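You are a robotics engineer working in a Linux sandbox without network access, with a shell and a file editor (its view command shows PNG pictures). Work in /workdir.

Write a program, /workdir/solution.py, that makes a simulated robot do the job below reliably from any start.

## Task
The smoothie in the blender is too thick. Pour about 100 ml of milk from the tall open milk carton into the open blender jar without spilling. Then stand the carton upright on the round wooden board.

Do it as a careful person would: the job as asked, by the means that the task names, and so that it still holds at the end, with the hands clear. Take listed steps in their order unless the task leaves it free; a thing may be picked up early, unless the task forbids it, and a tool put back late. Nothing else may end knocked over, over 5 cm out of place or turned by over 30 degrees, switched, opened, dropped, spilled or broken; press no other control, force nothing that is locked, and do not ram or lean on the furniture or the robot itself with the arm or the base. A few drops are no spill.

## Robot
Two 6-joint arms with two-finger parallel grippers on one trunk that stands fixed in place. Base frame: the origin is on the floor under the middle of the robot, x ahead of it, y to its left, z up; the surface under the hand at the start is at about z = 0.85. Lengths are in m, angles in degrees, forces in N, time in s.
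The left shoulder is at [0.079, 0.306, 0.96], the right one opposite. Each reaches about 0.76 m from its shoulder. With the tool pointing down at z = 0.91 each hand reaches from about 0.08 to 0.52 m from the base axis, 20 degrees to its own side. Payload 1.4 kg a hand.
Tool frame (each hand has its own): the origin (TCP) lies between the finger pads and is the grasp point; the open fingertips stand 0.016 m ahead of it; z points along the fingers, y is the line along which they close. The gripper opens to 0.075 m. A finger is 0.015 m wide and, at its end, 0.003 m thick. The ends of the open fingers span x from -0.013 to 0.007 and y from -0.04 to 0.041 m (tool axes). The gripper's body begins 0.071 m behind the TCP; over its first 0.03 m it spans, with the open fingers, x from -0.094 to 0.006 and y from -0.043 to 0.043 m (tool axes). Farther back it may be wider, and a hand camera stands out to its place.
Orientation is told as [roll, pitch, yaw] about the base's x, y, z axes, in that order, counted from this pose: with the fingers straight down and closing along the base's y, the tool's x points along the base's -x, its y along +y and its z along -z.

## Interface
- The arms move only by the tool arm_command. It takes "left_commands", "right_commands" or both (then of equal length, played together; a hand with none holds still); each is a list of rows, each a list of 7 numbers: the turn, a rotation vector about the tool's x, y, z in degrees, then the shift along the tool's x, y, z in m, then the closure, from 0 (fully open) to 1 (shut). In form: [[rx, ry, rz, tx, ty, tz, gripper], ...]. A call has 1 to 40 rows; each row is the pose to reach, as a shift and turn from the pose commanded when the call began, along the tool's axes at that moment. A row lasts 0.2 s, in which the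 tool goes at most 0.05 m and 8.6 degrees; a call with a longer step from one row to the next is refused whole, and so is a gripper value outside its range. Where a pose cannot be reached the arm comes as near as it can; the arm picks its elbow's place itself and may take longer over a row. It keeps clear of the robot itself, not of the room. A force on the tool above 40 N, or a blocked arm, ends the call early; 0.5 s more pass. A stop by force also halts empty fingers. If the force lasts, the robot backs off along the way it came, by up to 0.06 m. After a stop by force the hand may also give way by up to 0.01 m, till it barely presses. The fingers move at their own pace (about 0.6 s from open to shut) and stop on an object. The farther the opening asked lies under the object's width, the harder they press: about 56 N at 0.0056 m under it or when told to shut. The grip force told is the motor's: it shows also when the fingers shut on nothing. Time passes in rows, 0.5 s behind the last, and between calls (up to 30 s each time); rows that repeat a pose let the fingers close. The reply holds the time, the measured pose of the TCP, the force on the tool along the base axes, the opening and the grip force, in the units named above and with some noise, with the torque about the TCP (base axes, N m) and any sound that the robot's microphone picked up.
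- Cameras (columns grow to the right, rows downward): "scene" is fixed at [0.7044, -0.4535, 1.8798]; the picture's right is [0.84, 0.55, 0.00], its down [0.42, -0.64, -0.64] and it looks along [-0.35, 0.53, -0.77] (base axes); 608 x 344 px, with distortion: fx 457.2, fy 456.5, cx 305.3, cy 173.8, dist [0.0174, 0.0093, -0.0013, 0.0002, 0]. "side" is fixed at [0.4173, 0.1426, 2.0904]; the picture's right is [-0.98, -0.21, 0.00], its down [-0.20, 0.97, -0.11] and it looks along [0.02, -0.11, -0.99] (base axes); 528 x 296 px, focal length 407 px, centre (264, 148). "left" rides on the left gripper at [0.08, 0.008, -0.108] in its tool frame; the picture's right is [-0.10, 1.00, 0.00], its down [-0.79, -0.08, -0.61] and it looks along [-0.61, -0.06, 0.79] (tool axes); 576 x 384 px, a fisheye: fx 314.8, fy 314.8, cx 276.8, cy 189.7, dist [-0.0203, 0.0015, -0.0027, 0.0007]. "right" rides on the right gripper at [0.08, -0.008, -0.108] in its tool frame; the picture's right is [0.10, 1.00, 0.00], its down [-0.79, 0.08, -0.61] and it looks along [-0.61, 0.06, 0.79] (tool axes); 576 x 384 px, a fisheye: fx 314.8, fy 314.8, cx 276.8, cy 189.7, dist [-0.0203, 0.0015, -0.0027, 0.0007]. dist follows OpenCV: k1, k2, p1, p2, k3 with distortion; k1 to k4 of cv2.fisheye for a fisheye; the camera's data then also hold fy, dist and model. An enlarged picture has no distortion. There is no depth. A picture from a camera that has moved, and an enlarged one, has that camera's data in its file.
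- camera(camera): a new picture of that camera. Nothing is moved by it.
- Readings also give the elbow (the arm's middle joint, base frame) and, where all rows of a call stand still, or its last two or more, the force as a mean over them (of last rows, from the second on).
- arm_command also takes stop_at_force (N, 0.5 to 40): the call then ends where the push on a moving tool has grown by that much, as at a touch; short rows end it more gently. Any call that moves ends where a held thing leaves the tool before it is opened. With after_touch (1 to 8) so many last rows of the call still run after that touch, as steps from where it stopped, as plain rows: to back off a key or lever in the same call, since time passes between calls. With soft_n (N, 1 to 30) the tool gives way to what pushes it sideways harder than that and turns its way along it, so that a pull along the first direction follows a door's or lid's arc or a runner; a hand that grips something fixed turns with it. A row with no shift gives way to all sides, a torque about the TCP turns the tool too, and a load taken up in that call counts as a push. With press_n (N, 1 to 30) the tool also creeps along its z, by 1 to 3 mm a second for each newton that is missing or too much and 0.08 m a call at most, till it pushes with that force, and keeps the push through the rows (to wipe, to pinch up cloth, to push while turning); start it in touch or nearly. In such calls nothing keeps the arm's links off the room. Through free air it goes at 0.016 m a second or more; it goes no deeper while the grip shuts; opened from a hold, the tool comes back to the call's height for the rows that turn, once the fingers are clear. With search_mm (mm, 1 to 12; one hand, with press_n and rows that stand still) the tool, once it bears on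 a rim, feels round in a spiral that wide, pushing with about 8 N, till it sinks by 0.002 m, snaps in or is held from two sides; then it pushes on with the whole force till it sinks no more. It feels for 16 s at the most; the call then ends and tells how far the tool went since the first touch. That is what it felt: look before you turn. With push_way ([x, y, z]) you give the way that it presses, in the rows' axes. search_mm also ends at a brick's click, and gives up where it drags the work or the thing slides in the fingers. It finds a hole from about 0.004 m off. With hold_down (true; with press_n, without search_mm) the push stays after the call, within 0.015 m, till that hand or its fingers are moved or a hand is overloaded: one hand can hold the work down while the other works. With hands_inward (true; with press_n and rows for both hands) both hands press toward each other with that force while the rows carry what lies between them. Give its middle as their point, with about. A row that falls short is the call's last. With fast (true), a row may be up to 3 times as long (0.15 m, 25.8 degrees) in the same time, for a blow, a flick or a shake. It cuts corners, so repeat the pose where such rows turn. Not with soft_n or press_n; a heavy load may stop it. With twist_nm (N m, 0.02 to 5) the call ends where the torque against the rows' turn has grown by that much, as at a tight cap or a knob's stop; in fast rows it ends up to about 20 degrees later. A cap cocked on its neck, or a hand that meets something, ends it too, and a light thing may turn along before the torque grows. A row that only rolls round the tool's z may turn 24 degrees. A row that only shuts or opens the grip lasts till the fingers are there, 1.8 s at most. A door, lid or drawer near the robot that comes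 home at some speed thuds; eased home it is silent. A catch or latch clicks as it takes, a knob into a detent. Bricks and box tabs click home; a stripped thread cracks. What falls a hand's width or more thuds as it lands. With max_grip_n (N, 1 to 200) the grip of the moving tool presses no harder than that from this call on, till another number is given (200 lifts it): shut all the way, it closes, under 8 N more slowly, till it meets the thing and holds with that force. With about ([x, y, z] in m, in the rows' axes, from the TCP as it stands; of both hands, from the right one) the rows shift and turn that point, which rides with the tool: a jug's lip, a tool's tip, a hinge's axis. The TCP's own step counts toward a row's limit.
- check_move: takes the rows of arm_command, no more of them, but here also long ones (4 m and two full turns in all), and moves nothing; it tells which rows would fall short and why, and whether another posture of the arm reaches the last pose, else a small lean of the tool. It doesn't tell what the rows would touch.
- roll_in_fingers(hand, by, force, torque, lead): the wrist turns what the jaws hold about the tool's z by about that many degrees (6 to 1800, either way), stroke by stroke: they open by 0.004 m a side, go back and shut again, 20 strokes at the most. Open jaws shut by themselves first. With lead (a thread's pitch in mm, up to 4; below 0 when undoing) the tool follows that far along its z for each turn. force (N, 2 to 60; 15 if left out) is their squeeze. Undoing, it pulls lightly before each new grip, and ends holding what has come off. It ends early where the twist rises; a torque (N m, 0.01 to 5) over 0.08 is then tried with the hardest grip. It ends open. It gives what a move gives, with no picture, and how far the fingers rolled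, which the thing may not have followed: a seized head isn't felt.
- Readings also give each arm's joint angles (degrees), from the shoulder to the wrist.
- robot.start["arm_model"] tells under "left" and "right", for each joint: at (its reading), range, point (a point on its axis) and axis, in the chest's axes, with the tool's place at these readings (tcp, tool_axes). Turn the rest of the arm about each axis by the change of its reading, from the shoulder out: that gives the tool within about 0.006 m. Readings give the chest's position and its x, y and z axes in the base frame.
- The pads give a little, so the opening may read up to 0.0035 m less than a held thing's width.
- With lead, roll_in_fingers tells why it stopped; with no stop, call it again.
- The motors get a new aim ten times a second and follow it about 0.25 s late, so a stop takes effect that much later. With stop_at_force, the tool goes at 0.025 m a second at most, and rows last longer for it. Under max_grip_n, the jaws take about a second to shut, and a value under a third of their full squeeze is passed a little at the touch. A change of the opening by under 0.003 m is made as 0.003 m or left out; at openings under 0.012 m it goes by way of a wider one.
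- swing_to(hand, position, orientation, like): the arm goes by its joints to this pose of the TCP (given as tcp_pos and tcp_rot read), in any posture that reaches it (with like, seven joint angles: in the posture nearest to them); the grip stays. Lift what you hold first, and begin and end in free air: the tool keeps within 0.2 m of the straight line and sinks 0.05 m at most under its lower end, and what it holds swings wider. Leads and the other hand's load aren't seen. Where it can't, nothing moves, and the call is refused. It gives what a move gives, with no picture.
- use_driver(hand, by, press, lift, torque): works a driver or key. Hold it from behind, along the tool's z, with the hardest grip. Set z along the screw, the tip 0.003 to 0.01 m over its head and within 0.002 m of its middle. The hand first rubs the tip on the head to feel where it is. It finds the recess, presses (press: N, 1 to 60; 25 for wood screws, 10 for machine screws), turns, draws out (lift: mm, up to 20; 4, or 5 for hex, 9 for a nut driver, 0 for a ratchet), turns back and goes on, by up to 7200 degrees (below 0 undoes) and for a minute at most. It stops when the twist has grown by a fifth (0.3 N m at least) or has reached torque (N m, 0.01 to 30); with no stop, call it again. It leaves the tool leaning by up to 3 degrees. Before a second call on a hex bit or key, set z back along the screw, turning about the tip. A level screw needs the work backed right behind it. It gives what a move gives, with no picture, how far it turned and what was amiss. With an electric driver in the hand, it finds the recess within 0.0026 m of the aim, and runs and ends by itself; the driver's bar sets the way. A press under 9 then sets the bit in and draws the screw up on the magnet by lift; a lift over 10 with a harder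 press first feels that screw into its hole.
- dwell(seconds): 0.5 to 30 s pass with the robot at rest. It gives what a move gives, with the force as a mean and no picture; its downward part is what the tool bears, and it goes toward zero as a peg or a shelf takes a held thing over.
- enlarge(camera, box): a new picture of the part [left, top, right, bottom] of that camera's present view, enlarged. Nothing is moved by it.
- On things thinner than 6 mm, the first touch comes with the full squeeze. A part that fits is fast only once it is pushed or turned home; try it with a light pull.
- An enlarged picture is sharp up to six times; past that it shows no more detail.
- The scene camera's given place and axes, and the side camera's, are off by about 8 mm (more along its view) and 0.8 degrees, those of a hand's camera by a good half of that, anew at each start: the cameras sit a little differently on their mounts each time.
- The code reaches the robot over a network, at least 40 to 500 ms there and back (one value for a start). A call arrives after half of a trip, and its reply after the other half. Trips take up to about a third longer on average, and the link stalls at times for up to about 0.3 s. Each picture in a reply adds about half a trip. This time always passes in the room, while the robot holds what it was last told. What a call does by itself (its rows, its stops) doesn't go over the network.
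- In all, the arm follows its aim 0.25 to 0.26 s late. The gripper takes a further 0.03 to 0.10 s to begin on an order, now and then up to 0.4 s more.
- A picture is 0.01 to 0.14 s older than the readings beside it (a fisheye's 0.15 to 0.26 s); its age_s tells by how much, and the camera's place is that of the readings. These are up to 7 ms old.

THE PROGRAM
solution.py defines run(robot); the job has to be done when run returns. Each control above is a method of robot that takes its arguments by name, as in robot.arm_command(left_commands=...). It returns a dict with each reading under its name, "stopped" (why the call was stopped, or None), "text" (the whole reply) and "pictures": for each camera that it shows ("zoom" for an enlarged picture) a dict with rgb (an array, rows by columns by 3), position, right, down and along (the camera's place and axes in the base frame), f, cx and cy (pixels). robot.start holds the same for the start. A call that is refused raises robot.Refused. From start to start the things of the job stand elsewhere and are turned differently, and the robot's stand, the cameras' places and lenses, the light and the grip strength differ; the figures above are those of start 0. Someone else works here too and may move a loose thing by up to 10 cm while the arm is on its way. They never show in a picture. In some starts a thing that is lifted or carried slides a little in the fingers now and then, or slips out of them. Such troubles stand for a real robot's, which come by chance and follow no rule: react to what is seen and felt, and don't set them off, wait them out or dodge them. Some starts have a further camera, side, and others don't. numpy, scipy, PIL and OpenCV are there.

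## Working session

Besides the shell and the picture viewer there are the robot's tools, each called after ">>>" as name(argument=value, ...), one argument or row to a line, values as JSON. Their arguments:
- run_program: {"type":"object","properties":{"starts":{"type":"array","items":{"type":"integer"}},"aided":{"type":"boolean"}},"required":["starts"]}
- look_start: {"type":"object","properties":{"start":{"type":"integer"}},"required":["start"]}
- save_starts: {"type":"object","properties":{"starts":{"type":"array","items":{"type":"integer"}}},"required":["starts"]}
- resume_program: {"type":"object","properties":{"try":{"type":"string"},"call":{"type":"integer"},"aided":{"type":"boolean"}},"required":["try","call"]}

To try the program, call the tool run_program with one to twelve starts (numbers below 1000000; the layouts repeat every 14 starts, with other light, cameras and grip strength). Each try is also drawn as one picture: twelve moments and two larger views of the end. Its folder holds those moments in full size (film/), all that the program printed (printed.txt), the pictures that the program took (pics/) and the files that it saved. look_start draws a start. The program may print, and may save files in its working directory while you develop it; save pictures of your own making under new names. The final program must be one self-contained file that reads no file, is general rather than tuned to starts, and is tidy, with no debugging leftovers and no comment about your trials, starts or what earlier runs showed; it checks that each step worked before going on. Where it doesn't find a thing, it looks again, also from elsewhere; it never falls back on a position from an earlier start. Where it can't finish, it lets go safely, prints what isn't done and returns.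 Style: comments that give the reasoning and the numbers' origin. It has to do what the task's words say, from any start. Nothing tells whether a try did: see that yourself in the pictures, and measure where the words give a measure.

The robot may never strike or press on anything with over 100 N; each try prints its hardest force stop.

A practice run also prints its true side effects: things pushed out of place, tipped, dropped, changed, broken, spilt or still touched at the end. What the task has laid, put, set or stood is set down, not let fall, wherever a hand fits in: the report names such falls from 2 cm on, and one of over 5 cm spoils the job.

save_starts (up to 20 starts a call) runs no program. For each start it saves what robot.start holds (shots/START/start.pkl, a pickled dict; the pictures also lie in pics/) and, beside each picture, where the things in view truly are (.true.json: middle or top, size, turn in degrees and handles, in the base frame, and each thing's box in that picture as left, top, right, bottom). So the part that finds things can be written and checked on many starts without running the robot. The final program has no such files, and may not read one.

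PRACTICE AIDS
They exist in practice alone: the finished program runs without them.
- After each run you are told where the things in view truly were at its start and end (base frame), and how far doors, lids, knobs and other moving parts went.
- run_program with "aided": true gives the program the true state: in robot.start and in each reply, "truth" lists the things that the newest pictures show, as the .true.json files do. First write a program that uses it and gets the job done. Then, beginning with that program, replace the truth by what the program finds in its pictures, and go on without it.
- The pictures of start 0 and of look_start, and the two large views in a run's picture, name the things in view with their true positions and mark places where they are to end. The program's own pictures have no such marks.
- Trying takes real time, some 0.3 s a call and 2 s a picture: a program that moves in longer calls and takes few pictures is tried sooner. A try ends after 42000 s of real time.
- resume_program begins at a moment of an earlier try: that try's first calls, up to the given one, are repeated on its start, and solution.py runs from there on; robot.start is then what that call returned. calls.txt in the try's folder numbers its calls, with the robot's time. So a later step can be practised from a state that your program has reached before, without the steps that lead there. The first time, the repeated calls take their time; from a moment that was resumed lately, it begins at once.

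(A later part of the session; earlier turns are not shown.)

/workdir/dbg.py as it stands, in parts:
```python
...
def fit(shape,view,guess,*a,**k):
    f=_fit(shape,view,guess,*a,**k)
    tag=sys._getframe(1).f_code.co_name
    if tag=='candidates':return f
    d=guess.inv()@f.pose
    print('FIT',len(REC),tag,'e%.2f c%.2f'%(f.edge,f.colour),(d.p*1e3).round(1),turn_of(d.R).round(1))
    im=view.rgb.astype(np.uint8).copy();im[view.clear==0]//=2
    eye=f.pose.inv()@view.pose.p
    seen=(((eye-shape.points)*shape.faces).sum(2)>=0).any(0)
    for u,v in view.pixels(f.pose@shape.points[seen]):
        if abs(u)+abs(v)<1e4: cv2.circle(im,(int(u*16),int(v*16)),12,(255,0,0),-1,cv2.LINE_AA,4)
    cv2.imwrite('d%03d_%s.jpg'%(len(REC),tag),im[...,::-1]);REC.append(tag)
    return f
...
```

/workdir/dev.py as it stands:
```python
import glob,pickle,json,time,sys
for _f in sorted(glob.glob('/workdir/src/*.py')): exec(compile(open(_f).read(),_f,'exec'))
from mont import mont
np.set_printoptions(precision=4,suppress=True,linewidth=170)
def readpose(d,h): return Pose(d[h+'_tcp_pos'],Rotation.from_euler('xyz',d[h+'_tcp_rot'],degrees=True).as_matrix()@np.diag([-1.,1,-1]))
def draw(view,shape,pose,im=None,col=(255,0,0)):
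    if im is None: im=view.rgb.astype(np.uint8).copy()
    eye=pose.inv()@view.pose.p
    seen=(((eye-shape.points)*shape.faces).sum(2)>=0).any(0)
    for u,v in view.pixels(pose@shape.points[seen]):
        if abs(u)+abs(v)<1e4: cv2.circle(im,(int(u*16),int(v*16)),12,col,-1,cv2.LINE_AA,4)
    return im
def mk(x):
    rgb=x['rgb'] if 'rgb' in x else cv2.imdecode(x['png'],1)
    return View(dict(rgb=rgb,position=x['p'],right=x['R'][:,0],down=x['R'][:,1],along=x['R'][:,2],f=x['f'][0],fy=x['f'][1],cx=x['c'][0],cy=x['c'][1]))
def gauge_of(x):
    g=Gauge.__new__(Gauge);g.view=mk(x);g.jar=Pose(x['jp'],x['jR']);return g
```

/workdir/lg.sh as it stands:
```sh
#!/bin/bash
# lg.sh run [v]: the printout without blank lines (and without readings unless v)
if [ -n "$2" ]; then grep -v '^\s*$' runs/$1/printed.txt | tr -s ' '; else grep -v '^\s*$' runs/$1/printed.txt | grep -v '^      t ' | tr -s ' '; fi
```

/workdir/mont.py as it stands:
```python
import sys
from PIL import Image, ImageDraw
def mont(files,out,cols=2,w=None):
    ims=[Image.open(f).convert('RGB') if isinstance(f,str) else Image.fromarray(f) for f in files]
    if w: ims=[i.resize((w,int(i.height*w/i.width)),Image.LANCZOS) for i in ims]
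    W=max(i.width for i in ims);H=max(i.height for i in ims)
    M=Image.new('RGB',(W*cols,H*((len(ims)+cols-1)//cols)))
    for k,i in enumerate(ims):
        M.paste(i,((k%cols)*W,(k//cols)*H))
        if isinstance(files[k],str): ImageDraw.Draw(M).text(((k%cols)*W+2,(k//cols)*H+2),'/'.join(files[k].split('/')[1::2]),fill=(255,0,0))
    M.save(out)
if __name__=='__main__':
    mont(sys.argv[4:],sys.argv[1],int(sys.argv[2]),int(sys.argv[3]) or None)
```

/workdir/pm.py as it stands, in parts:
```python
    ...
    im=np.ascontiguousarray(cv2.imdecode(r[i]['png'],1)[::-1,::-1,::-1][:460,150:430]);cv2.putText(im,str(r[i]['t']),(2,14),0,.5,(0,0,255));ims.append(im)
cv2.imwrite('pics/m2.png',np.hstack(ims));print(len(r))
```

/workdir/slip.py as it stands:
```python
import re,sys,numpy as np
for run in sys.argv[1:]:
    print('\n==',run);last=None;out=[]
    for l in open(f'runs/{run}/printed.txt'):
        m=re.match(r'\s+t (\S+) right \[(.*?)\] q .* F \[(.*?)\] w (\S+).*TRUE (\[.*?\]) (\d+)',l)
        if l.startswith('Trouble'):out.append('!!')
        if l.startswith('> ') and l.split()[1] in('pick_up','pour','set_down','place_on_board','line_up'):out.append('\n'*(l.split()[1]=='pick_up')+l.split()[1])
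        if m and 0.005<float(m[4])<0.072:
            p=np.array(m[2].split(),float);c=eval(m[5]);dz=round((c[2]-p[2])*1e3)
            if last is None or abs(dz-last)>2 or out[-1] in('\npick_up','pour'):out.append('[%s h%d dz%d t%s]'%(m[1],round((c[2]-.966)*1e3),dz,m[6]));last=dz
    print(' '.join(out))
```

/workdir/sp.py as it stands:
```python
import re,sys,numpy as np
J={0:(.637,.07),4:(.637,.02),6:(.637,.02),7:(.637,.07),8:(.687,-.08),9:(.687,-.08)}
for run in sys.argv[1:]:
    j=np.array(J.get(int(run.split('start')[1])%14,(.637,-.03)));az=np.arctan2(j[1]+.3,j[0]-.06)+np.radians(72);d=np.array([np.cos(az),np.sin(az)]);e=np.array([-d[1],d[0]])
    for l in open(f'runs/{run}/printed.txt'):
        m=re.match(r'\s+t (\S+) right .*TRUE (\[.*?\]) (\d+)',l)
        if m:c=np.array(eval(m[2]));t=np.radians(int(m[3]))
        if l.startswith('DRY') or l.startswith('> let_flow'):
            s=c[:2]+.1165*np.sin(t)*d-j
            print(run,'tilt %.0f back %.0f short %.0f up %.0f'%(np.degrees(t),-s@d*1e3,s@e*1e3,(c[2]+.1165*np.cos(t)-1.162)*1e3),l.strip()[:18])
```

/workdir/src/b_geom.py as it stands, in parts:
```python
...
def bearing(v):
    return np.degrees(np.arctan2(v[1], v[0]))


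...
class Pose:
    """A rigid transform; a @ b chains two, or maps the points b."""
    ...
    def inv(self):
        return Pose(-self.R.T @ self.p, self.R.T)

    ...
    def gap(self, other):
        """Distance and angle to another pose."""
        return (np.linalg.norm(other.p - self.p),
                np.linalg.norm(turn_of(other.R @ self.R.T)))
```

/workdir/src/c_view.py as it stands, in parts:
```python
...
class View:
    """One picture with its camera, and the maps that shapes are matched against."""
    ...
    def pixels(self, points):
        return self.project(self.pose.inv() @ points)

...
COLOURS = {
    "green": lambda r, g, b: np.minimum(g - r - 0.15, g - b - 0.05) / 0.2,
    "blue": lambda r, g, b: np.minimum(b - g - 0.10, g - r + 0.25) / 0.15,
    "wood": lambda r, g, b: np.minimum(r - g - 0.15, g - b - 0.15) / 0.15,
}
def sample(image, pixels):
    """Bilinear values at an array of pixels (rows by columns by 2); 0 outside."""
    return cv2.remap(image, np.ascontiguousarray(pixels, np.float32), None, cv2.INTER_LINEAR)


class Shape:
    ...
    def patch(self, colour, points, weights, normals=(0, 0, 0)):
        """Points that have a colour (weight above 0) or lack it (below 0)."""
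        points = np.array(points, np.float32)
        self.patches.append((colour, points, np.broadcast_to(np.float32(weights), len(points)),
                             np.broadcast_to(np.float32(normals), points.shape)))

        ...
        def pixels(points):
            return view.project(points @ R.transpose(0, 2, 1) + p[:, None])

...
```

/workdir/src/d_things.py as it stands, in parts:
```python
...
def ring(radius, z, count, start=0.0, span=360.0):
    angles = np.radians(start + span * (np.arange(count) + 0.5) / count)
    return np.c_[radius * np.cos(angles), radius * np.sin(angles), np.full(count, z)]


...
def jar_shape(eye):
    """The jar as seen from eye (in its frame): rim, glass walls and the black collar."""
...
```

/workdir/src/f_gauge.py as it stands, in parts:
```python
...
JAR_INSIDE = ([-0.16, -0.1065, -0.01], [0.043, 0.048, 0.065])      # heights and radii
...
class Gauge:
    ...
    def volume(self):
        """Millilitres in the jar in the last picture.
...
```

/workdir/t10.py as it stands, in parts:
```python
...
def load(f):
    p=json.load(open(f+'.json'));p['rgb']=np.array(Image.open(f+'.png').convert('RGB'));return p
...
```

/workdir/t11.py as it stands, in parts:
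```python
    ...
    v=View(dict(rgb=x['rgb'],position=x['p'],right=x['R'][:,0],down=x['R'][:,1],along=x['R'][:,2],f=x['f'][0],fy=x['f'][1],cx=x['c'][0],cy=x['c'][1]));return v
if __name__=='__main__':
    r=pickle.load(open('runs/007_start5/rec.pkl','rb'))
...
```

>>> run_program(
  starts=[1,2,5,6,8,9,10,13],
  aided=true,
)

```text
start 1: the program ran to its end; ended at 123 s after 81 calls; force stops 0; side effects: none; picture: runs/013_start1/film.png
truly, at the start (base frame, m): milk carton middle [0.413, -0.188, 0.966], turned 89.0 degrees; blender jar middle [0.637, -0.03, 1.068], turned -90.0 degrees; round wooden board middle [0.373, 0.257, 0.865], turned -83.0 degrees; blender speed dial middle [0.567, -0.079, 0.89], turned to 0.0 degrees (shut 0.0, open 100.0); tall glass middle [0.59, 0.38, 0.918], turned -90.0 degrees; top drawer middle [0.508, 0.55, 0.728], slid to 0.0 (shut 0.0, open 0.475); kitchen scale tare button middle [0.577, 0.681, 0.869], slid to -0.0 (shut 0.0, open 0.002); plastic milk jug middle [0.611, 0.255, 0.925], turned 120.0 degrees; blender base middle [0.638, -0.031, 0.919], turned -90.0 degrees
truly, at the end (base frame, m): milk carton middle [0.361, 0.273, 0.996], turned 152.0 degrees; blender jar middle [0.637, -0.03, 1.068], turned -90.0 degrees; round wooden board middle [0.373, 0.257, 0.865], turned -83.0 degrees; tall glass middle [0.59, 0.38, 0.918], turned -90.0 degrees
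truly, parts that move: blender speed dial turns from 0 (shut) to 100 (open) degrees: 0 at the start, 0 to 0 on the way, 0 at the end; top drawer slides from 0 (shut) to 475 (open) mm: 0 at the start, 0 to 0 on the way, 0 at the end; kitchen scale tare button slides from 0 (shut) to 2 (open) mm: -0 at the start, -0 to -0 on the way, -0 at the end; microwave door turns from 0 (shut) to 100 (open) degrees: 0 at the start, 0 to 0 on the way, 0 at the end; pulse button slides from 0 (shut) to 3 (open) mm: -0 at the start, -0 to -0 on the way, -0 at the end; food processor dial turns from 0 (shut) to 60 (open) degrees: 0 at the start, 0 to 0 on the way, 0 at the end; microwave turntable turns from 0 (shut) to 90 (open) degrees: 0 at the start, 0 to 0 on the way, 0 at the end

start 2: the program ran to its end; ended at 179 s after 123 calls; force stops 0; side effects: none; picture: runs/013_start2/film.png
truly, at the start (base frame, m): milk carton middle [0.483, -0.265, 0.966], turned 37.0 degrees; blender jar middle [0.637, -0.03, 1.068], turned -90.0 degrees; round wooden board middle [0.41, 0.15, 0.865], turned -90.0 degrees; tall glass middle [0.59, 0.38, 0.918], turned -90.0 degrees; plastic milk jug middle [0.611, 0.255, 0.925], turned 120.0 degrees; blender cord middle [0.648, -0.582, 0.863]; top drawer middle [0.508, 0.55, 0.728], slid to 0.0 (shut 0.0, open 0.475); blender speed dial middle [0.567, -0.079, 0.89], turned to 0.0 degrees (shut 0.0, open 100.0); spoon middle [0.62, 0.48, 0.859], turned 4.0 degrees; tall glass middle [0.71, 0.35, 0.918], turned -90.0 degrees; right cupboard door middle [0.309, -0.349, 0.481], turned to 0.0 degrees (shut 0.0, open 108.0); second drawer middle [0.508, 0.55, 0.596], slid to 0.0 (shut 0.0, open 0.475); microwave door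 middle [0.801, -0.431, 0.984], turned to 0.0 degrees (shut 0.0, open 100.0)
truly, at the end (base frame, m): milk carton middle [0.4, 0.146, 0.996], turned 53.0 degrees; blender jar middle [0.638, -0.03, 1.068], turned -90.0 degrees; round wooden board middle [0.41, 0.15, 0.865], turned -90.0 degrees; tall glass middle [0.59, 0.38, 0.918], turned -90.0 degrees
truly, parts that move: top drawer slides from 0 (shut) to 475 (open) mm: 0 at the start, 0 to 0 on the way, 0 at the end; blender speed dial turns from 0 (shut) to 100 (open) degrees: 0 at the start, 0 to 0 on the way, 0 at the end; right cupboard door turns from 0 (shut) to 108 (open) degrees: 0 at the start, 0 to 0 on the way, 0 at the end; second drawer slides from 0 (shut) to 475 (open) mm: 0 at the start, 0 to 0 on the way, 0 at the end; microwave door turns from 0 (shut) to 100 (open) degrees: 0 at the start, 0 to 0 on the way, 0 at the end; pulse button slides from 0 (shut) to 3 (open) mm: -0 at the start, -0 to -0 on the way, -0 at the end; food processor dial turns from 0 (shut) to 60 (open) degrees: 0 at the start, 0 to 0 on the way, 0 at the end; microwave turntable turns from 0 (shut) to 90 (open) degrees: 0 at the start, 0 to 0 on the way, 0 at the end

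start 5: the program ran to its end; ended at 118 s after 94 calls; force stops 0; side effects: none; picture: runs/013_start5/film.png
truly, at the start (base frame, m): milk carton middle [0.481, -0.135, 0.966], turned -130.0 degrees; blender jar middle [0.637, -0.03, 1.068], turned -90.0 degrees; round wooden board middle [0.41, 0.15, 0.865], turned -90.0 degrees; blender speed dial middle [0.567, -0.079, 0.89], turned to 0.0 degrees (shut 0.0, open 100.0); tall glass middle [0.59, 0.38, 0.918], turned -90.0 degrees; plastic milk jug middle [0.611, 0.255, 0.925], turned 120.0 degrees; top drawer middle [0.508, 0.55, 0.728], slid to 0.0 (shut 0.0, open 0.475); blender base middle [0.638, -0.031, 0.919], turned -90.0 degrees; blender cord middle [0.648, -0.582, 0.863]; spoon middle [0.62, 0.48, 0.859], turned 4.0 degrees; tall glass middle [0.71, 0.35, 0.918], turned -90.0 degrees; right cupboard door middle [0.309, -0.349, 0.481], turned to 0.0 degrees (shut 0.0, open 108.0); second drawer middle [0.508, 0.55, 0.596], slid to 0.0 (shut 0.0, open 0.475); microwave door middle [0.801, -0.431, 0.984], turned to 0.0 degrees (shut 0.0, open 100.0)
truly, at the end (base frame, m): milk carton middle [0.433, 0.136, 0.996], turned -130.0 degrees; blender jar middle [0.637, -0.03, 1.068], turned -90.0 degrees; round wooden board middle [0.41, 0.15, 0.865], turned -90.0 degrees; tall glass middle [0.59, 0.38, 0.918], turned -90.0 degrees
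truly, parts that move: blender speed dial turns from 0 (shut) to 100 (open) degrees: 0 at the start, 0 to 0 on the way, 0 at the end; top drawer slides from 0 (shut) to 475 (open) mm: 0 at the start, 0 to 0 on the way, 0 at the end; right cupboard door turns from 0 (shut) to 108 (open) degrees: 0 at the start, 0 to 0 on the way, 0 at the end; second drawer slides from 0 (shut) to 475 (open) mm: 0 at the start, 0 to 0 on the way, 0 at the end; microwave door turns from 0 (shut) to 100 (open) degrees: 0 at the start, 0 to 0 on the way, 0 at the end; pulse button slides from 0 (shut) to 3 (open) mm: -0 at the start, -0 to -0 on the way, -0 at the end; food processor dial turns from 0 (shut) to 60 (open) degrees: 0 at the start, 0 to 0 on the way, 0 at the end; food processor drive coupling turns from 0 (shut) to 360 (open) degrees: -0 at the start, -0 to -0 on the way, -0 at the end

start 6: the program ran to its end; ended at 133 s after 83 calls; force stops 0; side effects: none; picture: runs/013_start6/film.png
truly, at the start (base frame, m): milk carton middle [0.505, -0.264, 0.966], turned -113.0 degrees; blender jar middle [0.637, 0.02, 1.068], turned -90.0 degrees; round wooden board middle [0.41, 0.2, 0.865], turned -90.0 degrees; tall glass middle [0.59, 0.43, 0.918], turned -90.0 degrees; plastic milk jug middle [0.611, 0.305, 0.925], turned 120.0 degrees; top drawer middle [0.508, 0.6, 0.728], slid to 0.0 (shut 0.0, open 0.475); spoon middle [0.62, 0.53, 0.859], turned 4.0 degrees; tall glass middle [0.71, 0.4, 0.918], turned -90.0 degrees; second drawer middle [0.508, 0.6, 0.596], slid to 0.0 (shut 0.0, open 0.475); blender speed dial middle [0.567, -0.029, 0.89], turned to 0.0 degrees (shut 0.0, open 100.0); kitchen scale tare button middle [0.577, 0.731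, 0.869], slid to -0.0 (shut 0.0, open 0.002); right cupboard door middle [0.309, -0.299, 0.481], turned to 0.0 degrees (shut 0.0, open 108.0); tall glass middle [0.78, 0.305, 0.918], turned -90.0 degrees; blender cord middle [0.648, -0.532, 0.863]; frozen banana chunk middle [0.785, 0.584, 0.865], turned -15.0 degrees; frozen banana chunk middle [0.804, 0.549, 0.868], turned -140.0 degrees
truly, at the end (base frame, m): milk carton middle [0.415, 0.197, 0.996], turned -37.0 degrees; blender jar middle [0.638, 0.02, 1.068], turned -90.0 degrees; round wooden board middle [0.41, 0.2, 0.865], turned -90.0 degrees; tall glass middle [0.59, 0.43, 0.918], turned -90.0 degrees
truly, parts that move: top drawer slides from 0 (shut) to 475 (open) mm: 0 at the start, 0 to 0 on the way, 0 at the end; second drawer slides from 0 (shut) to 475 (open) mm: 0 at the start, 0 to 0 on the way, 0 at the end; blender speed dial turns from 0 (shut) to 100 (open) degrees: 0 at the start, 0 to 0 on the way, 0 at the end; kitchen scale tare button slides from 0 (shut) to 2 (open) mm: -0 at the start, -0 to -0 on the way, -0 at the end; right cupboard door turns from 0 (shut) to 108 (open) degrees: 0 at the start, 0 to 0 on the way, 0 at the end; microwave door turns from 0 (shut) to 100 (open) degrees: 0 at the start, 0 to 0 on the way, 0 at the end; microwave timer dial turns from 0 (shut) to 300 (open) degrees: 0 at the start, 0 to 0 on the way, 0 at the end; microwave power dial turns from 0 (shut) to 180 (open) degrees: 180 at the start, 180 to 180 on the way, 180 at the end

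start 8: the program ran to its end; ended at 127 s after 90 calls; force stops 0; side effects: none; picture: runs/013_start8/film.png
truly, at the start (base frame, m): milk carton middle [0.424, -0.218, 0.966], turned -112.0 degrees; blender jar middle [0.687, -0.08, 1.068], turned -90.0 degrees; round wooden board middle [0.432, 0.184, 0.865], turned 178.0 degrees; blender speed dial middle [0.617, -0.129, 0.89], turned to 0.0 degrees (shut 0.0, open 100.0); blender base middle [0.688, -0.081, 0.919], turned -90.0 degrees; tall glass middle [0.64, 0.33, 0.918], turned -90.0 degrees; top drawer middle [0.558, 0.5, 0.728], slid to 0.0 (shut 0.0, open 0.475); plastic milk jug middle [0.661, 0.205, 0.925], turned 120.0 degrees; blender cord middle [0.698, -0.632, 0.863]; microwave door middle [0.851, -0.481, 0.984], turned to 0.0 degrees (shut 0.0, open 100.0); lid middle [0.87, -0.12, 0.855], turned -90.0 degrees; spoon middle [0.67, 0.43, 0.859], turned 4.0 degrees; second drawer middle [0.558, 0.5, 0.596], slid to 0.0 (shut 0.0, open 0.475); right cupboard door middle [0.359, -0.399, 0.481], turned to 0.0 degrees (shut 0.0, open 108.0)
truly, at the end (base frame, m): milk carton middle [0.457, 0.175, 0.996], turned -47.0 degrees; blender jar middle [0.688, -0.081, 1.068], turned -90.0 degrees; round wooden board middle [0.432, 0.184, 0.865], turned 178.0 degrees
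truly, parts that move: blender speed dial turns from 0 (shut) to 100 (open) degrees: 0 at the start, 0 to 0 on the way, 0 at the end; top drawer slides from 0 (shut) to 475 (open) mm: 0 at the start, 0 to 0 on the way, 0 at the end; microwave door turns from 0 (shut) to 100 (open) degrees: 0 at the start, 0 to 0 on the way, 0 at the end; second drawer slides from 0 (shut) to 475 (open) mm: 0 at the start, 0 to 0 on the way, 0 at the end; right cupboard door turns from 0 (shut) to 108 (open) degrees: 0 at the start, 0 to 0 on the way, 0 at the end; microwave power dial turns from 0 (shut) to 180 (open) degrees: 180 at the start, 180 to 180 on the way, 180 at the end; pulse button slides from 0 (shut) to 3 (open) mm: -0 at the start, -0 to -0 on the way, -0 at the end; food processor dial turns from 0 (shut) to 60 (open) degrees: 0 at the start, 0 to 0 on the way, 0 at the end

start 9: the program ran to its end; ended at 128 s after 81 calls; force stops 0; side effects: none; picture: runs/013_start9/film.png
truly, at the start (base frame, m): milk carton middle [0.455, -0.159, 0.966], turned 57.0 degrees; blender jar middle [0.687, -0.08, 1.068], turned -90.0 degrees; round wooden board middle [0.421, 0.049, 0.865], turned 176.0 degrees; tall glass middle [0.64, 0.33, 0.918], turned -90.0 degrees; blender speed dial middle [0.617, -0.129, 0.89], turned to 0.0 degrees (shut 0.0, open 100.0); plastic milk jug middle [0.661, 0.205, 0.925], turned 120.0 degrees; top drawer middle [0.558, 0.5, 0.728], slid to 0.0 (shut 0.0, open 0.475); spoon middle [0.67, 0.43, 0.859], turned 4.0 degrees; blender base middle [0.688, -0.081, 0.919], turned -90.0 degrees; tall glass middle [0.76, 0.3, 0.918], turned -90.0 degrees; second drawer middle [0.558, 0.5, 0.596], slid to 0.0 (shut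 0.0, open 0.475); kitchen scale tare button middle [0.627, 0.631, 0.869], slid to -0.0 (shut 0.0, open 0.002); right cupboard door middle [0.359, -0.399, 0.481], turned to 0.0 degrees (shut 0.0, open 108.0); tall glass middle [0.83, 0.205, 0.918], turned -90.0 degrees; blender cord middle [0.698, -0.632, 0.863]
truly, at the end (base frame, m): milk carton middle [0.423, 0.058, 0.996], turned 45.0 degrees; blender jar middle [0.688, -0.079, 1.068], turned -90.0 degrees; round wooden board middle [0.421, 0.049, 0.865], turned 176.0 degrees
truly, parts that move: blender speed dial turns from 0 (shut) to 100 (open) degrees: 0 at the start, 0 to 0 on the way, 0 at the end; top drawer slides from 0 (shut) to 475 (open) mm: 0 at the start, 0 to 0 on the way, 0 at the end; second drawer slides from 0 (shut) to 475 (open) mm: 0 at the start, 0 to 0 on the way, 0 at the end; kitchen scale tare button slides from 0 (shut) to 2 (open) mm: -0 at the start, -0 to -0 on the way, -0 at the end; right cupboard door turns from 0 (shut) to 108 (open) degrees: 0 at the start, 0 to 0 on the way, 0 at the end; microwave door turns from 0 (shut) to 100 (open) degrees: 0 at the start, 0 to 0 on the way, 0 at the end; pulse button slides from 0 (shut) to 3 (open) mm: -0 at the start, -0 to -0 on the way, -0 at the end; food processor dial turns from 0 (shut) to 60 (open) degrees: 0 at the start, 0 to 0 on the way, 0 at the end

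start 10: the program ran to its end; ended at 133 s after 96 calls; force stops 0; side effects: none; picture: runs/013_start10/film.png
truly, at the start (base frame, m): milk carton middle [0.496, -0.085, 0.966], turned 83.0 degrees; blender jar middle [0.637, -0.03, 1.068], turned -90.0 degrees; round wooden board middle [0.382, 0.195, 0.865], turned 92.0 degrees; tall glass middle [0.59, 0.38, 0.918], turned -90.0 degrees; top drawer middle [0.508, 0.55, 0.728], slid to 0.0 (shut 0.0, open 0.475); blender speed dial middle [0.567, -0.079, 0.89], turned to 0.0 degrees (shut 0.0, open 100.0); spoon middle [0.62, 0.48, 0.859], turned 4.0 degrees; plastic milk jug middle [0.611, 0.255, 0.925], turned 120.0 degrees; tall glass middle [0.71, 0.35, 0.918], turned -90.0 degrees; kitchen scale tare button middle [0.577, 0.681, 0.869], slid to -0.0 (shut 0.0, open 0.002); second drawer middle [0.508, 0.55, 0.596], slid to 0.0 (shut 0.0, open 0.475); blender base middle [0.638, -0.031, 0.919], turned -90.0 degrees; blender cord middle [0.648, -0.582, 0.863]; right cupboard door middle [0.309, -0.349, 0.481], turned to 0.0 degrees (shut 0.0, open 108.0); frozen banana chunk middle [0.785, 0.534, 0.865], turned -15.0 degrees; tall glass middle [0.78, 0.255, 0.918], turned -90.0 degrees
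truly, at the end (base frame, m): milk carton middle [0.378, 0.186, 0.996], turned 148.0 degrees; blender jar middle [0.637, -0.03, 1.068], turned -90.0 degrees; round wooden board middle [0.382, 0.195, 0.865], turned 92.0 degrees; tall glass middle [0.59, 0.38, 0.918], turned -90.0 degrees
truly, parts that move: top drawer slides from 0 (shut) to 475 (open) mm: 0 at the start, 0 to 0 on the way, 0 at the end; blender speed dial turns from 0 (shut) to 100 (open) degrees: 0 at the start, 0 to 0 on the way, 0 at the end; kitchen scale tare button slides from 0 (shut) to 2 (open) mm: -0 at the start, -0 to -0 on the way, -0 at the end; second drawer slides from 0 (shut) to 475 (open) mm: 0 at the start, 0 to 0 on the way, 0 at the end; right cupboard door turns from 0 (shut) to 108 (open) degrees: 0 at the start, 0 to 0 on the way, 0 at the end; microwave door turns from 0 (shut) to 100 (open) degrees: 0 at the start, 0 to 0 on the way, 0 at the end; food processor dial turns from 0 (shut) to 60 (open) degrees: 0 at the start, 0 to 0 on the way, 0 at the end; pulse button slides from 0 (shut) to 3 (open) mm: -0 at the start, -0 to -0 on the way, -0 at the end

start 13: the program ran to its end; ended at 110 s after 79 calls; force stops 0; side effects: none; picture: runs/013_start13/film.png
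truly, at the start (base frame, m): milk carton middle [0.488, -0.224, 0.966], turned 157.0 degrees; blender jar middle [0.637, -0.03, 1.068], turned -90.0 degrees; round wooden board middle [0.377, 0.144, 0.865], turned 93.0 degrees; tall glass middle [0.59, 0.38, 0.918], turned -90.0 degrees; plastic milk jug middle [0.611, 0.255, 0.925], turned 120.0 degrees; blender speed dial middle [0.567, -0.079, 0.89], turned to 0.0 degrees (shut 0.0, open 100.0); top drawer middle [0.508, 0.55, 0.728], slid to 0.0 (shut 0.0, open 0.475); spoon middle [0.62, 0.48, 0.859], turned 4.0 degrees; right cupboard door middle [0.309, -0.349, 0.481], turned to 0.0 degrees (shut 0.0, open 108.0); tall glass middle [0.71, 0.35, 0.918], turned -90.0 degrees; blender base middle [0.638, -0.031, 0.919], turned -90.0 degrees; second drawer middle [0.508, 0.55, 0.596], slid to 0.0 (shut 0.0, open 0.475); blender cord middle [0.648, -0.582, 0.863]
truly, at the end (base frame, m): milk carton middle [0.382, 0.147, 0.996], turned -126.0 degrees; blender jar middle [0.638, -0.03, 1.068], turned -90.0 degrees; round wooden board middle [0.377, 0.144, 0.865], turned 93.0 degrees
truly, parts that move: blender speed dial turns from 0 (shut) to 100 (open) degrees: 0 at the start, 0 to 0 on the way, 0 at the end; top drawer slides from 0 (shut) to 475 (open) mm: 0 at the start, 0 to 0 on the way, 0 at the end; right cupboard door turns from 0 (shut) to 108 (open) degrees: 0 at the start, 0 to 0 on the way, 0 at the end; second drawer slides from 0 (shut) to 475 (open) mm: 0 at the start, 0 to 0 on the way, 0 at the end; microwave door turns from 0 (shut) to 100 (open) degrees: 0 at the start, 0 to 0 on the way, 0 at the end; pulse button slides from 0 (shut) to 3 (open) mm: -0 at the start, -0 to -0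 on the way, -0 at the end; food processor dial turns from 0 (shut) to 60 (open) degrees: 0 at the start, 0 to 0 on the way, 0 at the end; microwave turntable turns from 0 (shut) to 90 (open) degrees: 0 at the start, 0 to 0 on the way, 0 at the end
```

```bash
cd /workdir && R=$(ls runs | grep ^013); python3 sp.py $R; python3 slip.py $R | cut -c1-400 | grep -v '^$'; grep -H Trouble runs/013*/printed.txt; for r in $R; do echo $r $(./lg.sh $r | grep -E '= (volume|spout_miss|wrist)' | sed 's/ t .*//; s/= //'); done;  for r in $R; do echo $r $(./lg.sh $r | grep -E '= weigh' | awk '{printf "%.2f ",$3}'); done
```

```text
013_start1 tilt 59 back 28 short -0 up 109 DRY keep 754.76024
013_start10 tilt 58 back 27 short -6 up 104 DRY keep 826.18257
013_start13 tilt 58 back 15 short -3 up 103 DRY keep 843.82497
013_start2 tilt 59 back 21 short -1 up 99 DRY keep 752.35232
013_start5 tilt 59 back 27 short -6 up 110 DRY keep 792.51643
013_start6 tilt 61 back 12 short 8 up 97 DRY keep 854.28486
013_start8 tilt 59 back 17 short 1 up 99 DRY keep 732.84485
013_start9 tilt 59 back 13 short -0 up 103 DRY keep 812.27149
== 013_start1
pick_up [44.2 h1 dz22 t0] pour [53.8 h40 dz21 t1] [59.5 h209 dz18 t45] line_up [61.7 h231 dz14 t60] line_up place_on_board [80.5 h30 dz11 t2] [93.5 h69 dz8 t3] [98.3 h84 dz5 t3] set_down
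== 013_start10
pick_up [46.5 h1 dz-3 t0] [50.2 h9 dz-8 t1] pour [55.8 h40 dz-9 t1] [66.7 h228 dz-6 t43] line_up line_up place_on_board [93.0 h72 dz-9 t1] [104.3 h122 dz-17 t2] set_down [120.8 h31 dz-14 t1]
== 013_start13
pick_up [42.8 h1 dz12 t0] [46.2 h10 dz9 t1] pour [51.8 h39 dz7 t1] [58.7 h210 dz3 t43] line_up line_up [67.9 h34 dz7 t2] place_on_board [87.6 h76 dz2 t2] set_down [98.5 h31 dz5 t2]
== 013_start2
pick_up [45.5 h1 dz17 t0] [49.5 h1 dz-26 t0] !! set_down 
pick_up [108.4 h1 dz20 t0] pour [117.4 h40 dz16 t3] [124.8 h210 dz7 t43] line_up line_up [134.3 h41 dz10 t4] place_on_board [155.2 h78 dz0 t4] set_down
== 013_start5
pick_up [46.8 h1 dz4 t0] [50.3 h8 dz-1 t5] pour [56.0 h30 dz-5 t3] [63.2 h220 dz-11 t44] line_up [70.2 h234 dz-16 t59] line_up [79.0 h17 dz-10 t2] place_on_board [98.8 h54 dz-17 t2] set_down [107.2 h31 dz-13 t0]
== 013_start6
pick_up [52.3 h0 dz35 t0] pour [62.4 h39 dz37 t1] [72.9 h202 dz30 t46] line_up [76.9 h237 dz25 t61] line_up [79.3 h195 dz28 t48] place_on_board [107.0 h76 dz23 t3] set_down
== 013_start8
pick_up [46.6 h1 dz5 t0] [49.9 h19 dz2 t1] pour [55.4 h37 dz-4 t3] [63.0 h233 dz-10 t43] line_up line_up [69.5 h235 dz-13 t59] place_on_board [90.2 h49 dz-16 t2] [101.3 h99 dz-19 t3] set_down
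== 013_start9
pick_up [49.4 h1 dz6 t0] [52.9 h12 dz3 t1] pour [59.5 h34 dz0 t0] line_up [70.9 h218 dz-3 t44] line_up [80.7 h49 dz0 t0] place_on_board [101.0 h94 dz-9 t1] set_down [116.0 h31 dz-6 t1]
runs/013_start2/printed.txt:Trouble: the carton slides in the fingers instead of rising.
013_start1 volume 353.5704 volume 353.5704 wrist [-2.61 -2.221] spout_miss [-0.002 -0.004 -0.008] spout_miss [-0.002 -0.007 -0.013] spout_miss [-0. 0.001 0.002]
013_start10 volume 353.5704 volume 353.5704 wrist [ 2.668 -3.083] spout_miss [0.009 0.011 0.013] spout_miss [ 0.014 0.004 -0.02 ] spout_miss [-0.005 0.001 0.012] spout_miss [-0.003 -0. 0.006] spout_miss [-0.009 -0.002 0.009] spout_miss [ 0.001 -0. -0.003]
013_start13 volume 359.0435 volume 359.0435 wrist [1.091 3.912] spout_miss [ 0.007 0.004 -0.001] spout_miss [ 0.008 0.005 -0.003]
013_start2 volume 267.1206 volume 267.1206 volume 351.7532 wrist [-2.767 2.113] spout_miss [-0.001 -0.002 -0.003] spout_miss [-0. -0.002 -0.004]
013_start5 volume 353.5704 volume 353.5704 wrist [3.389 3.827] spout_miss [0.015 0.012 0.005] spout_miss [ 0.016 0.004 -0.024] spout_miss [-0.006 0.001 0.012] spout_miss [-0.006 0.001 0.011] spout_miss [-0.005 -0.001 0.006] spout_miss [-0.005 -0.008 -0.008] spout_miss [-0.001 0.001 0.003]
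013_start6 volume 366.3914 volume 366.3914 wrist [-4.945 -1.022] spout_miss [-0.004 -0.007 -0.011] spout_miss [-0. -0.001 -0.002] spout_miss [-0.001 -0.002 -0.003]
013_start8 volume 360.8751 volume 360.8751 wrist [6.165 3.335] spout_miss [0.004 0.011 0.018] spout_miss [ 0.014 0.004 -0.016] spout_miss [-0.002 0.002 0.007] spout_miss [-0.014 -0.003 0.013] spout_miss [ 0.002 -0. -0.004]
013_start9 volume 353.5704 volume 353.5704 wrist [ 1.793 -1.479] spout_miss [-0.001 0.004 0.012] spout_miss [0.001 0.003 0.008] spout_miss [0.002 0.002 0.001]
013_start1 0.72 0.71 0.68 0.76 0.72 0.73 0.75 0.70 0.67 0.64 0.64 -0.01
013_start10 0.80 0.78 0.80 0.79 0.73 0.70 0.71 0.78 0.79 0.79 0.79 0.72 -0.06
013_start13 0.80 0.81 0.78 0.70 0.82 0.84 0.81 0.81 0.80 -0.14
013_start2 0.41 0.55 0.55 -0.12 0.74 0.69 0.65 0.69 0.79 0.77 0.77 0.77 0.71 -0.08
013_start5 0.79 0.72 0.72 0.77 0.82 0.82 0.79 0.78 0.71 -0.11
013_start6 0.89 0.85 0.93 0.87 0.90 0.93 0.94 0.92 0.88 0.91 -0.08
013_start8 0.72 0.66 0.70 0.69 0.65 0.67 0.68 0.67 0.67 0.63 0.64 -0.10
013_start9 0.78 0.77 0.80 0.79 0.79 0.81 0.79 0.77 0.70 -0.04
```

```bash
cd /workdir && cat > t16.py <<'E'
exec(open('dev.py').read())
import matplotlib
E
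cat > gs.py <<'E'
exec(open('dev.py').read())
def strip_of(g):
    front = bearing(g.jar.inv() @ g.view.pose.p)
    heights = np.arange(-0.150, -0.03, 0.00025)
    wall = [ring(np.interp(z, *JAR_INSIDE), z, 100, front - 50, 100) for z in heights]
    return sample(g.view.rgb, g.view.pixels(g.jar @ wall))
if __name__=='__main__':
    ims=[]
    for run in sys.argv[1:]:
        r=pickle.load(open(f'runs/{run}/rec.pkl','rb'))
        for x in (r[0],r[-1]):
            g=gauge_of(x);s=np.ascontiguousarray(strip_of(g)[::-1].astype(np.uint8));cv2.putText(s,run.split('start')[1]+':%.0f'%g.volume(),(2,14),0,.45,(255,0,0));ims.append(s)
        print(run,[round(gauge_of(x).volume()) for x in r])
    cv2.imwrite('pics/m2.png',np.hstack(ims)[...,::-1])
E
export OMP_NUM_THREADS=1; python3 gs.py $(ls runs | grep ^013)
```

```text
013_start1 [354, 354, 354, 355, 354]
013_start10 [354, 355, 354, 354, 355, 355, 355, 355]
013_start13 [359, 354, 354, 355]
013_start2 [267, 352, 352, 352, 352]
013_start5 [354, 354, 354, 354, 354, 354, 354, 354, 354]
013_start6 [366, 365, 357, 365, 365]
013_start8 [361, 361, 363, 359, 361, 357, 357]
013_start9 [354, 363, 365, 365, 352]
```

View /workdir/pics/m2.png

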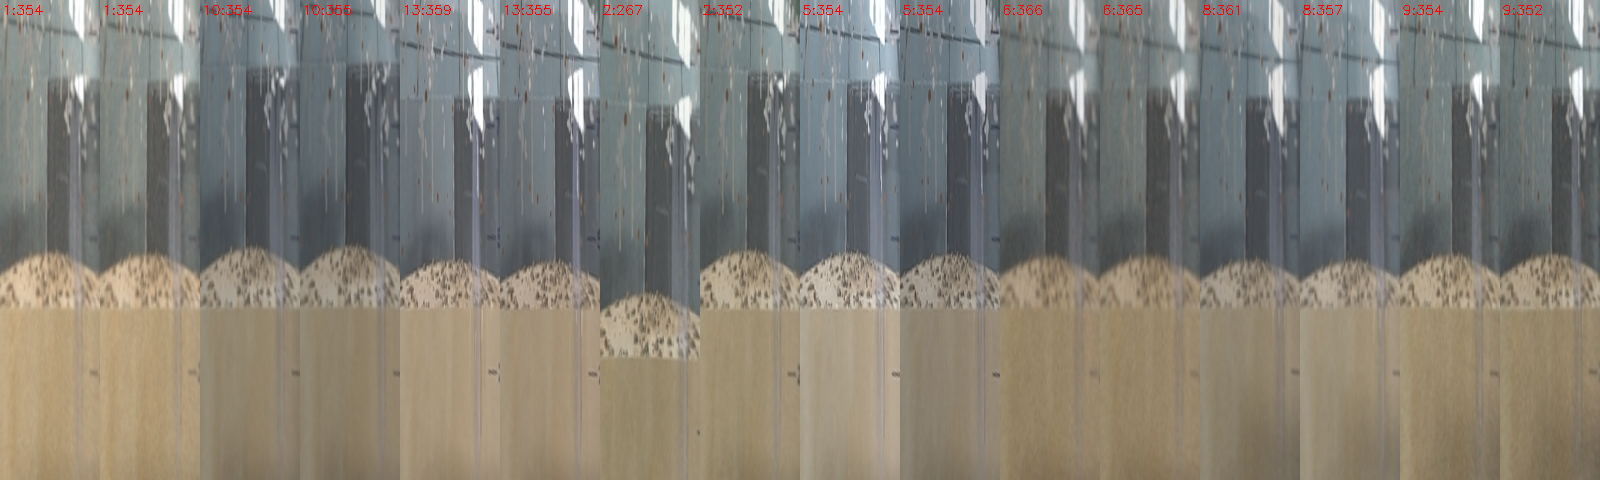

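```bash
cd /workdir && for r in $(ls runs | grep ^013); do echo $r; ./lg.sh $r | grep sight_jar; done; ls runs/013_start2/*sight_jar*; python3 mont.py pics/m.png 4 400 $(ls runs/013_start2/*sight_jar* | sed -n '2p;3p;5p;6p')
```

```text
013_start1
FIT 2 sight_jar e0.62 c0.88 [ 16. -21. -31.6] [-0.2 4.1 0. ]
FIT 3 sight_jar e0.55 c0.84 [ 5.1 -7.8 13.5] [-1.4 -1.7 0. ]
FIT 4 sight_jar e0.49 c0.89 [-1.3 2.2 0.6] [-0.4 0.1 0. ]
013_start10
FIT 2 sight_jar e0.45 c1.00 [35.9 8.4 3.6] [4.3 0.3 0. ]
FIT 3 sight_jar e0.57 c0.84 [16.6 12.2 1. ] [-1.7 1.3 0. ]
FIT 4 sight_jar e0.50 c0.94 [-1.1 3.8 1.1] [ 0.2 -0.8 0. ]
013_start13
FIT 2 sight_jar e0.63 c0.96 [ 6.5 17.1 -10.9] [-2.3 2.7 0. ]
FIT 3 sight_jar e0.58 c0.91 [-11.2 0.4 3.2] [-2.2 0.2 0. ]
FIT 4 sight_jar e0.49 c0.81 [1.2 2.8 0.9] [0.1 0.2 0. ]
013_start2
FIT 2 sight_jar e0.61 c0.98 [ 14.1 3.7 -11.4] [-0.6 1.1 0. ]
FIT 3 sight_jar e0.45 c0.95 [ 33.7 -21.2 -12.6] [ 1.3 -0.5 -0. ]
FIT 4 sight_jar e0.38 c0.86 [-2.4 -1.4 2.2] [ 0.6 1.8 -0. ]
FIT 14 sight_jar e0.60 c0.98 [ 13.6 3.1 -10.9] [-0.5 0.9 0. ]
FIT 15 sight_jar e0.57 c0.93 [ 8.1 3.4 -16.8] [2.1 0.4 0. ]
FIT 16 sight_jar e0.51 c0.88 [0.3 1.5 0.9] [-0.3 0.4 -0. ]
013_start5
FIT 2 sight_jar e0.44 c0.86 [-9.6 27.1 15.6] [-4.8 -1.2 -0. ]
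FIT 3 sight_jar e0.61 c0.85 [-25.6 18.8 8.3] [-2.1 0.3 0. ]
FIT 4 sight_jar e0.49 c0.85 [1.4 4.1 1.1] [ 0. -0.1 -0. ]
013_start6
FIT 2 sight_jar e0.55 c0.99 [ 6.1 4. -45.8] [-1.4 5.1 0. ]
FIT 3 sight_jar e0.57 c0.85 [-11.7 12.1 14.1] [-0.3 -2.8 -0. ]
FIT 4 sight_jar e0.48 c0.84 [-0.3 5.3 1.3] [-0.1 -0.1 0. ]
013_start8
FIT 2 sight_jar e0.64 c0.99 [-13.5 13.3 25.2] [ 0.6 -3.8 0. ]
FIT 3 sight_jar e0.60 c0.87 [-6.6 11.7 5.7] [-1.7 -0.6 0. ]
FIT 4 sight_jar e0.50 c0.81 [0.7 3.2 0.7] [ 0.4 -0.4 -0. ]
013_start9
FIT 2 sight_jar e0.57 c0.97 [9.5 3.6 7.4] [ 1.6 -0.9 0. ]
FIT 3 sight_jar e0.55 c0.90 [ 3. 4. -1.9] [-1.9 0.4 -0. ]
FIT 4 sight_jar e0.51 c0.84 [2.5 2.8 0.2] [ 0.5 -0.2 0. ]
runs/013_start2/d002_sight_jar.jpg
runs/013_start2/d003_sight_jar.jpg
runs/013_start2/d004_sight_jar.jpg
runs/013_start2/d014_sight_jar.jpg
runs/013_start2/d015_sight_jar.jpg
runs/013_start2/d016_sight_jar.jpg
```

View /workdir/pics/m.png

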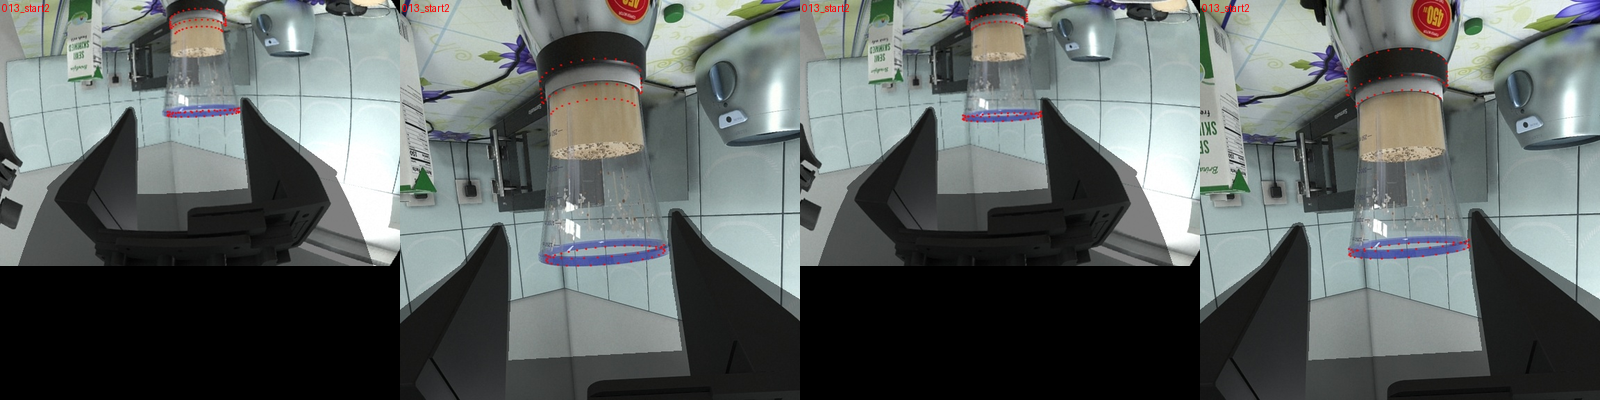

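```bash
cd /workdir; ls runs/013_start2/pics | head -30; cat runs/013_start2/calls.txt | head -24 | cut -c1-100; cat $(ls runs/013_start2/pics/*left.json | sed -n 2p); nproc
```

```text
000_left.json
000_left.png
000_right.json
000_right.png
000_scene.json
000_scene.png
000_side.json
000_side.png
009_scene.json
009_scene.png
010_scene.json
010_scene.png
012_right.json
012_right.png
016_left.json
016_left.png
019_zoom.json
019_zoom.png
020_zoom.json
020_zoom.png
023_right.json
023_right.png
027_zoom.json
027_zoom.png
030_zoom.json
030_zoom.png
032_zoom.json
032_zoom.png
035_zoom.json
035_zoom.png
1 2.6 s arm_command
2 4.6 s arm_command
3 7.3 s arm_command
4 9.1 s arm_command
5 11.2 s arm_command
6 13.4 s arm_command
7 13.5 s camera
8 14.2 s camera
9 17.1 s arm_command
10 17.2 s camera
11 20.1 s arm_command
12 24.6 s arm_command
13 24.7 s camera
14 26.2 s arm_command
15 26.3 s enlarge
16 26.6 s enlarge
17 26.8 s check_move
18 29.5 s arm_command
19 29.7 s camera
20 30.1 s check_move
21 32.4 s arm_command
22 32.5 s enlarge
23 32.8 s check_move
24 34.4 s arm_command
{"position": [0.3854, 0.2657, 1.1179], "right": [0.7859, 0.6126, 0.0841], "down": [-0.1582, 0.0678, 0.9851], "along": [0.5978, -0.7875, 0.1502], "f": 314.8, "cx": 276.8, "cy": 189.7, "fy": 314.8, "dist": [-0.0203, 0.0015, -0.0027, 0.0007], "model": "fisheye", "age_s": 0.24}2
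```

```bash
cd /workdir && cat > t16.py <<'E'
exec(open('dev.py').read())
JJ={0:(.637,.07),4:(.637,.02),6:(.637,.02),7:(.637,.07),8:(.687,-.08),9:(.687,-.08)}
COLOURS['black']=lambda r,g,b:(np.percentile(g,75)-g-0.5)/0.3
def load(f):
    d=json.load(open(f));d['rgb']=cv2.imread(f[:-4]+'png')[...,::-1];return View(d)
def shp(eye,black):
    s=jar_shape(eye);front=bearing(eye)
    if black:s.patch('black',np.vstack([ring(r,z,8,front-60,120) for r,z in((.055,-.176),(.055,-.188),(.047,-.163),(.045,-.15))]),[1]*16+[-1]*16)
    return s
rng=np.random.default_rng(1)
for run in sorted(glob.glob('runs/013*')):
    jp=np.r_[JJ.get(int(run.split('start')[1])%14,(.637,-.03)),1.162]
    for hand in('right','left'):
        v=load(sorted(glob.glob(f'{run}/pics/*{hand}.json'))[1]);out=[]
        gs=[Pose(jp+rng.normal(size=3)*[.012,.012,0]) for _ in range(8)]
        for black in(0,1):
            fs=[fit(shp(v.pose.p-g.p,black),v,g,.025,(3,3,0),draws=12000) for g in gs]
            b=max(fs,key=lambda f:f.edge)
            out.append('e%.2f c%.2f '%(b.edge,b.colour)+' '.join('%2.0f'%(f.pose.gap(b.pose)[0]*1e3) for f in fs))
        print(run[9:],hand[0],' | '.join(out),flush=True)
E
export OMP_NUM_THREADS=1; time python3 t16.py
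```

```text
start1 r e0.63 c0.93 15  0  2  1  1  1  1 14 | e0.63 c1.76 16  0  0 14 15 14 14  1
start1 l e0.56 c0.84  0  0  0  1  3  0  0  0 | e0.56 c1.84  0  0  1  1  3  0  0  1
start10 r e0.45 c1.00  1  1  3  3  0  1  1  3 | e0.44 c1.34  0  0  1  1  0  0  0  0
start10 l e0.55 c0.90  1  2  1  0  2  2  2  2 | e0.55 c1.85  1  2  1  0  2  2  2  2
start13 r e0.65 c0.99  0  0  1  0  0  0  0  0 | e0.65 c1.91  0  0 12  0  0  1 12  0
start13 l e0.59 c0.91  0  0  0  0  0  0  0  0 | e0.59 c1.87  0  0  0  0  0  0  0  0
start2 r e0.62 c0.98  0  0  0  0  1  0  0  0 | e0.62 c1.85  0  0  0  0  1  1  0  1
start2 l e0.53 c0.97  2 33  3  0 35 33 33  1 | e0.54 c1.94  0  2  0  0  2  1  0  2
start5 r e0.46 c0.85 12  4  3  3  0  4  3  0 | e0.41 c1.26  0 17  2  2  3  2  1  3
start5 l e0.61 c0.85  0  0  1  0  0  0  0  0 | e0.61 c1.81  0  1  0  0  0  1  0  1
start6 r e0.60 c0.98  1  2  0 10 10 10  1  1 | e0.55 c1.28 24 24 10  0  0  0  0  0
start6 l e0.58 c0.85  0  0  1  0  0  0  0  0 | e0.58 c1.78  0  0  1  0  0  0  0  0
start8 r e0.64 c0.99  0  0  0  0  0  0  0  0 | e0.64 c1.91  0  0  0  0  0  0  0  0
start8 l e0.60 c0.87  1  0  1  1  0  1  2  0 | e0.60 c1.82  0  0  1  0  0  0  2  0
start9 r e0.57 c0.98  1  0  1  1  1  0  1  1 | e0.57 c1.65  1  0  1  1  2  1  0  2
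start9 l e0.55 c0.89  3  0  0  3  2  1  1  3 | e0.56 c1.85  3  0  0  3  2  1  0  3
real	0m40.081s
user	0m39.972s
sys	0m1.266s
```

```bash
cd /workdir && python3 - <<'E'
import cv2,numpy as np
ims=[cv2.resize(cv2.imread(f'runs/013_start{s}/d002_sight_jar.jpg')[0:240,180:380],None,fx=1.5,fy=1.5,interpolation=cv2.INTER_CUBIC) for s in (1,5,6,10,13)]
cv2.imwrite('pics/m.png',np.hstack(ims))
E
```

```text
(no output)
```

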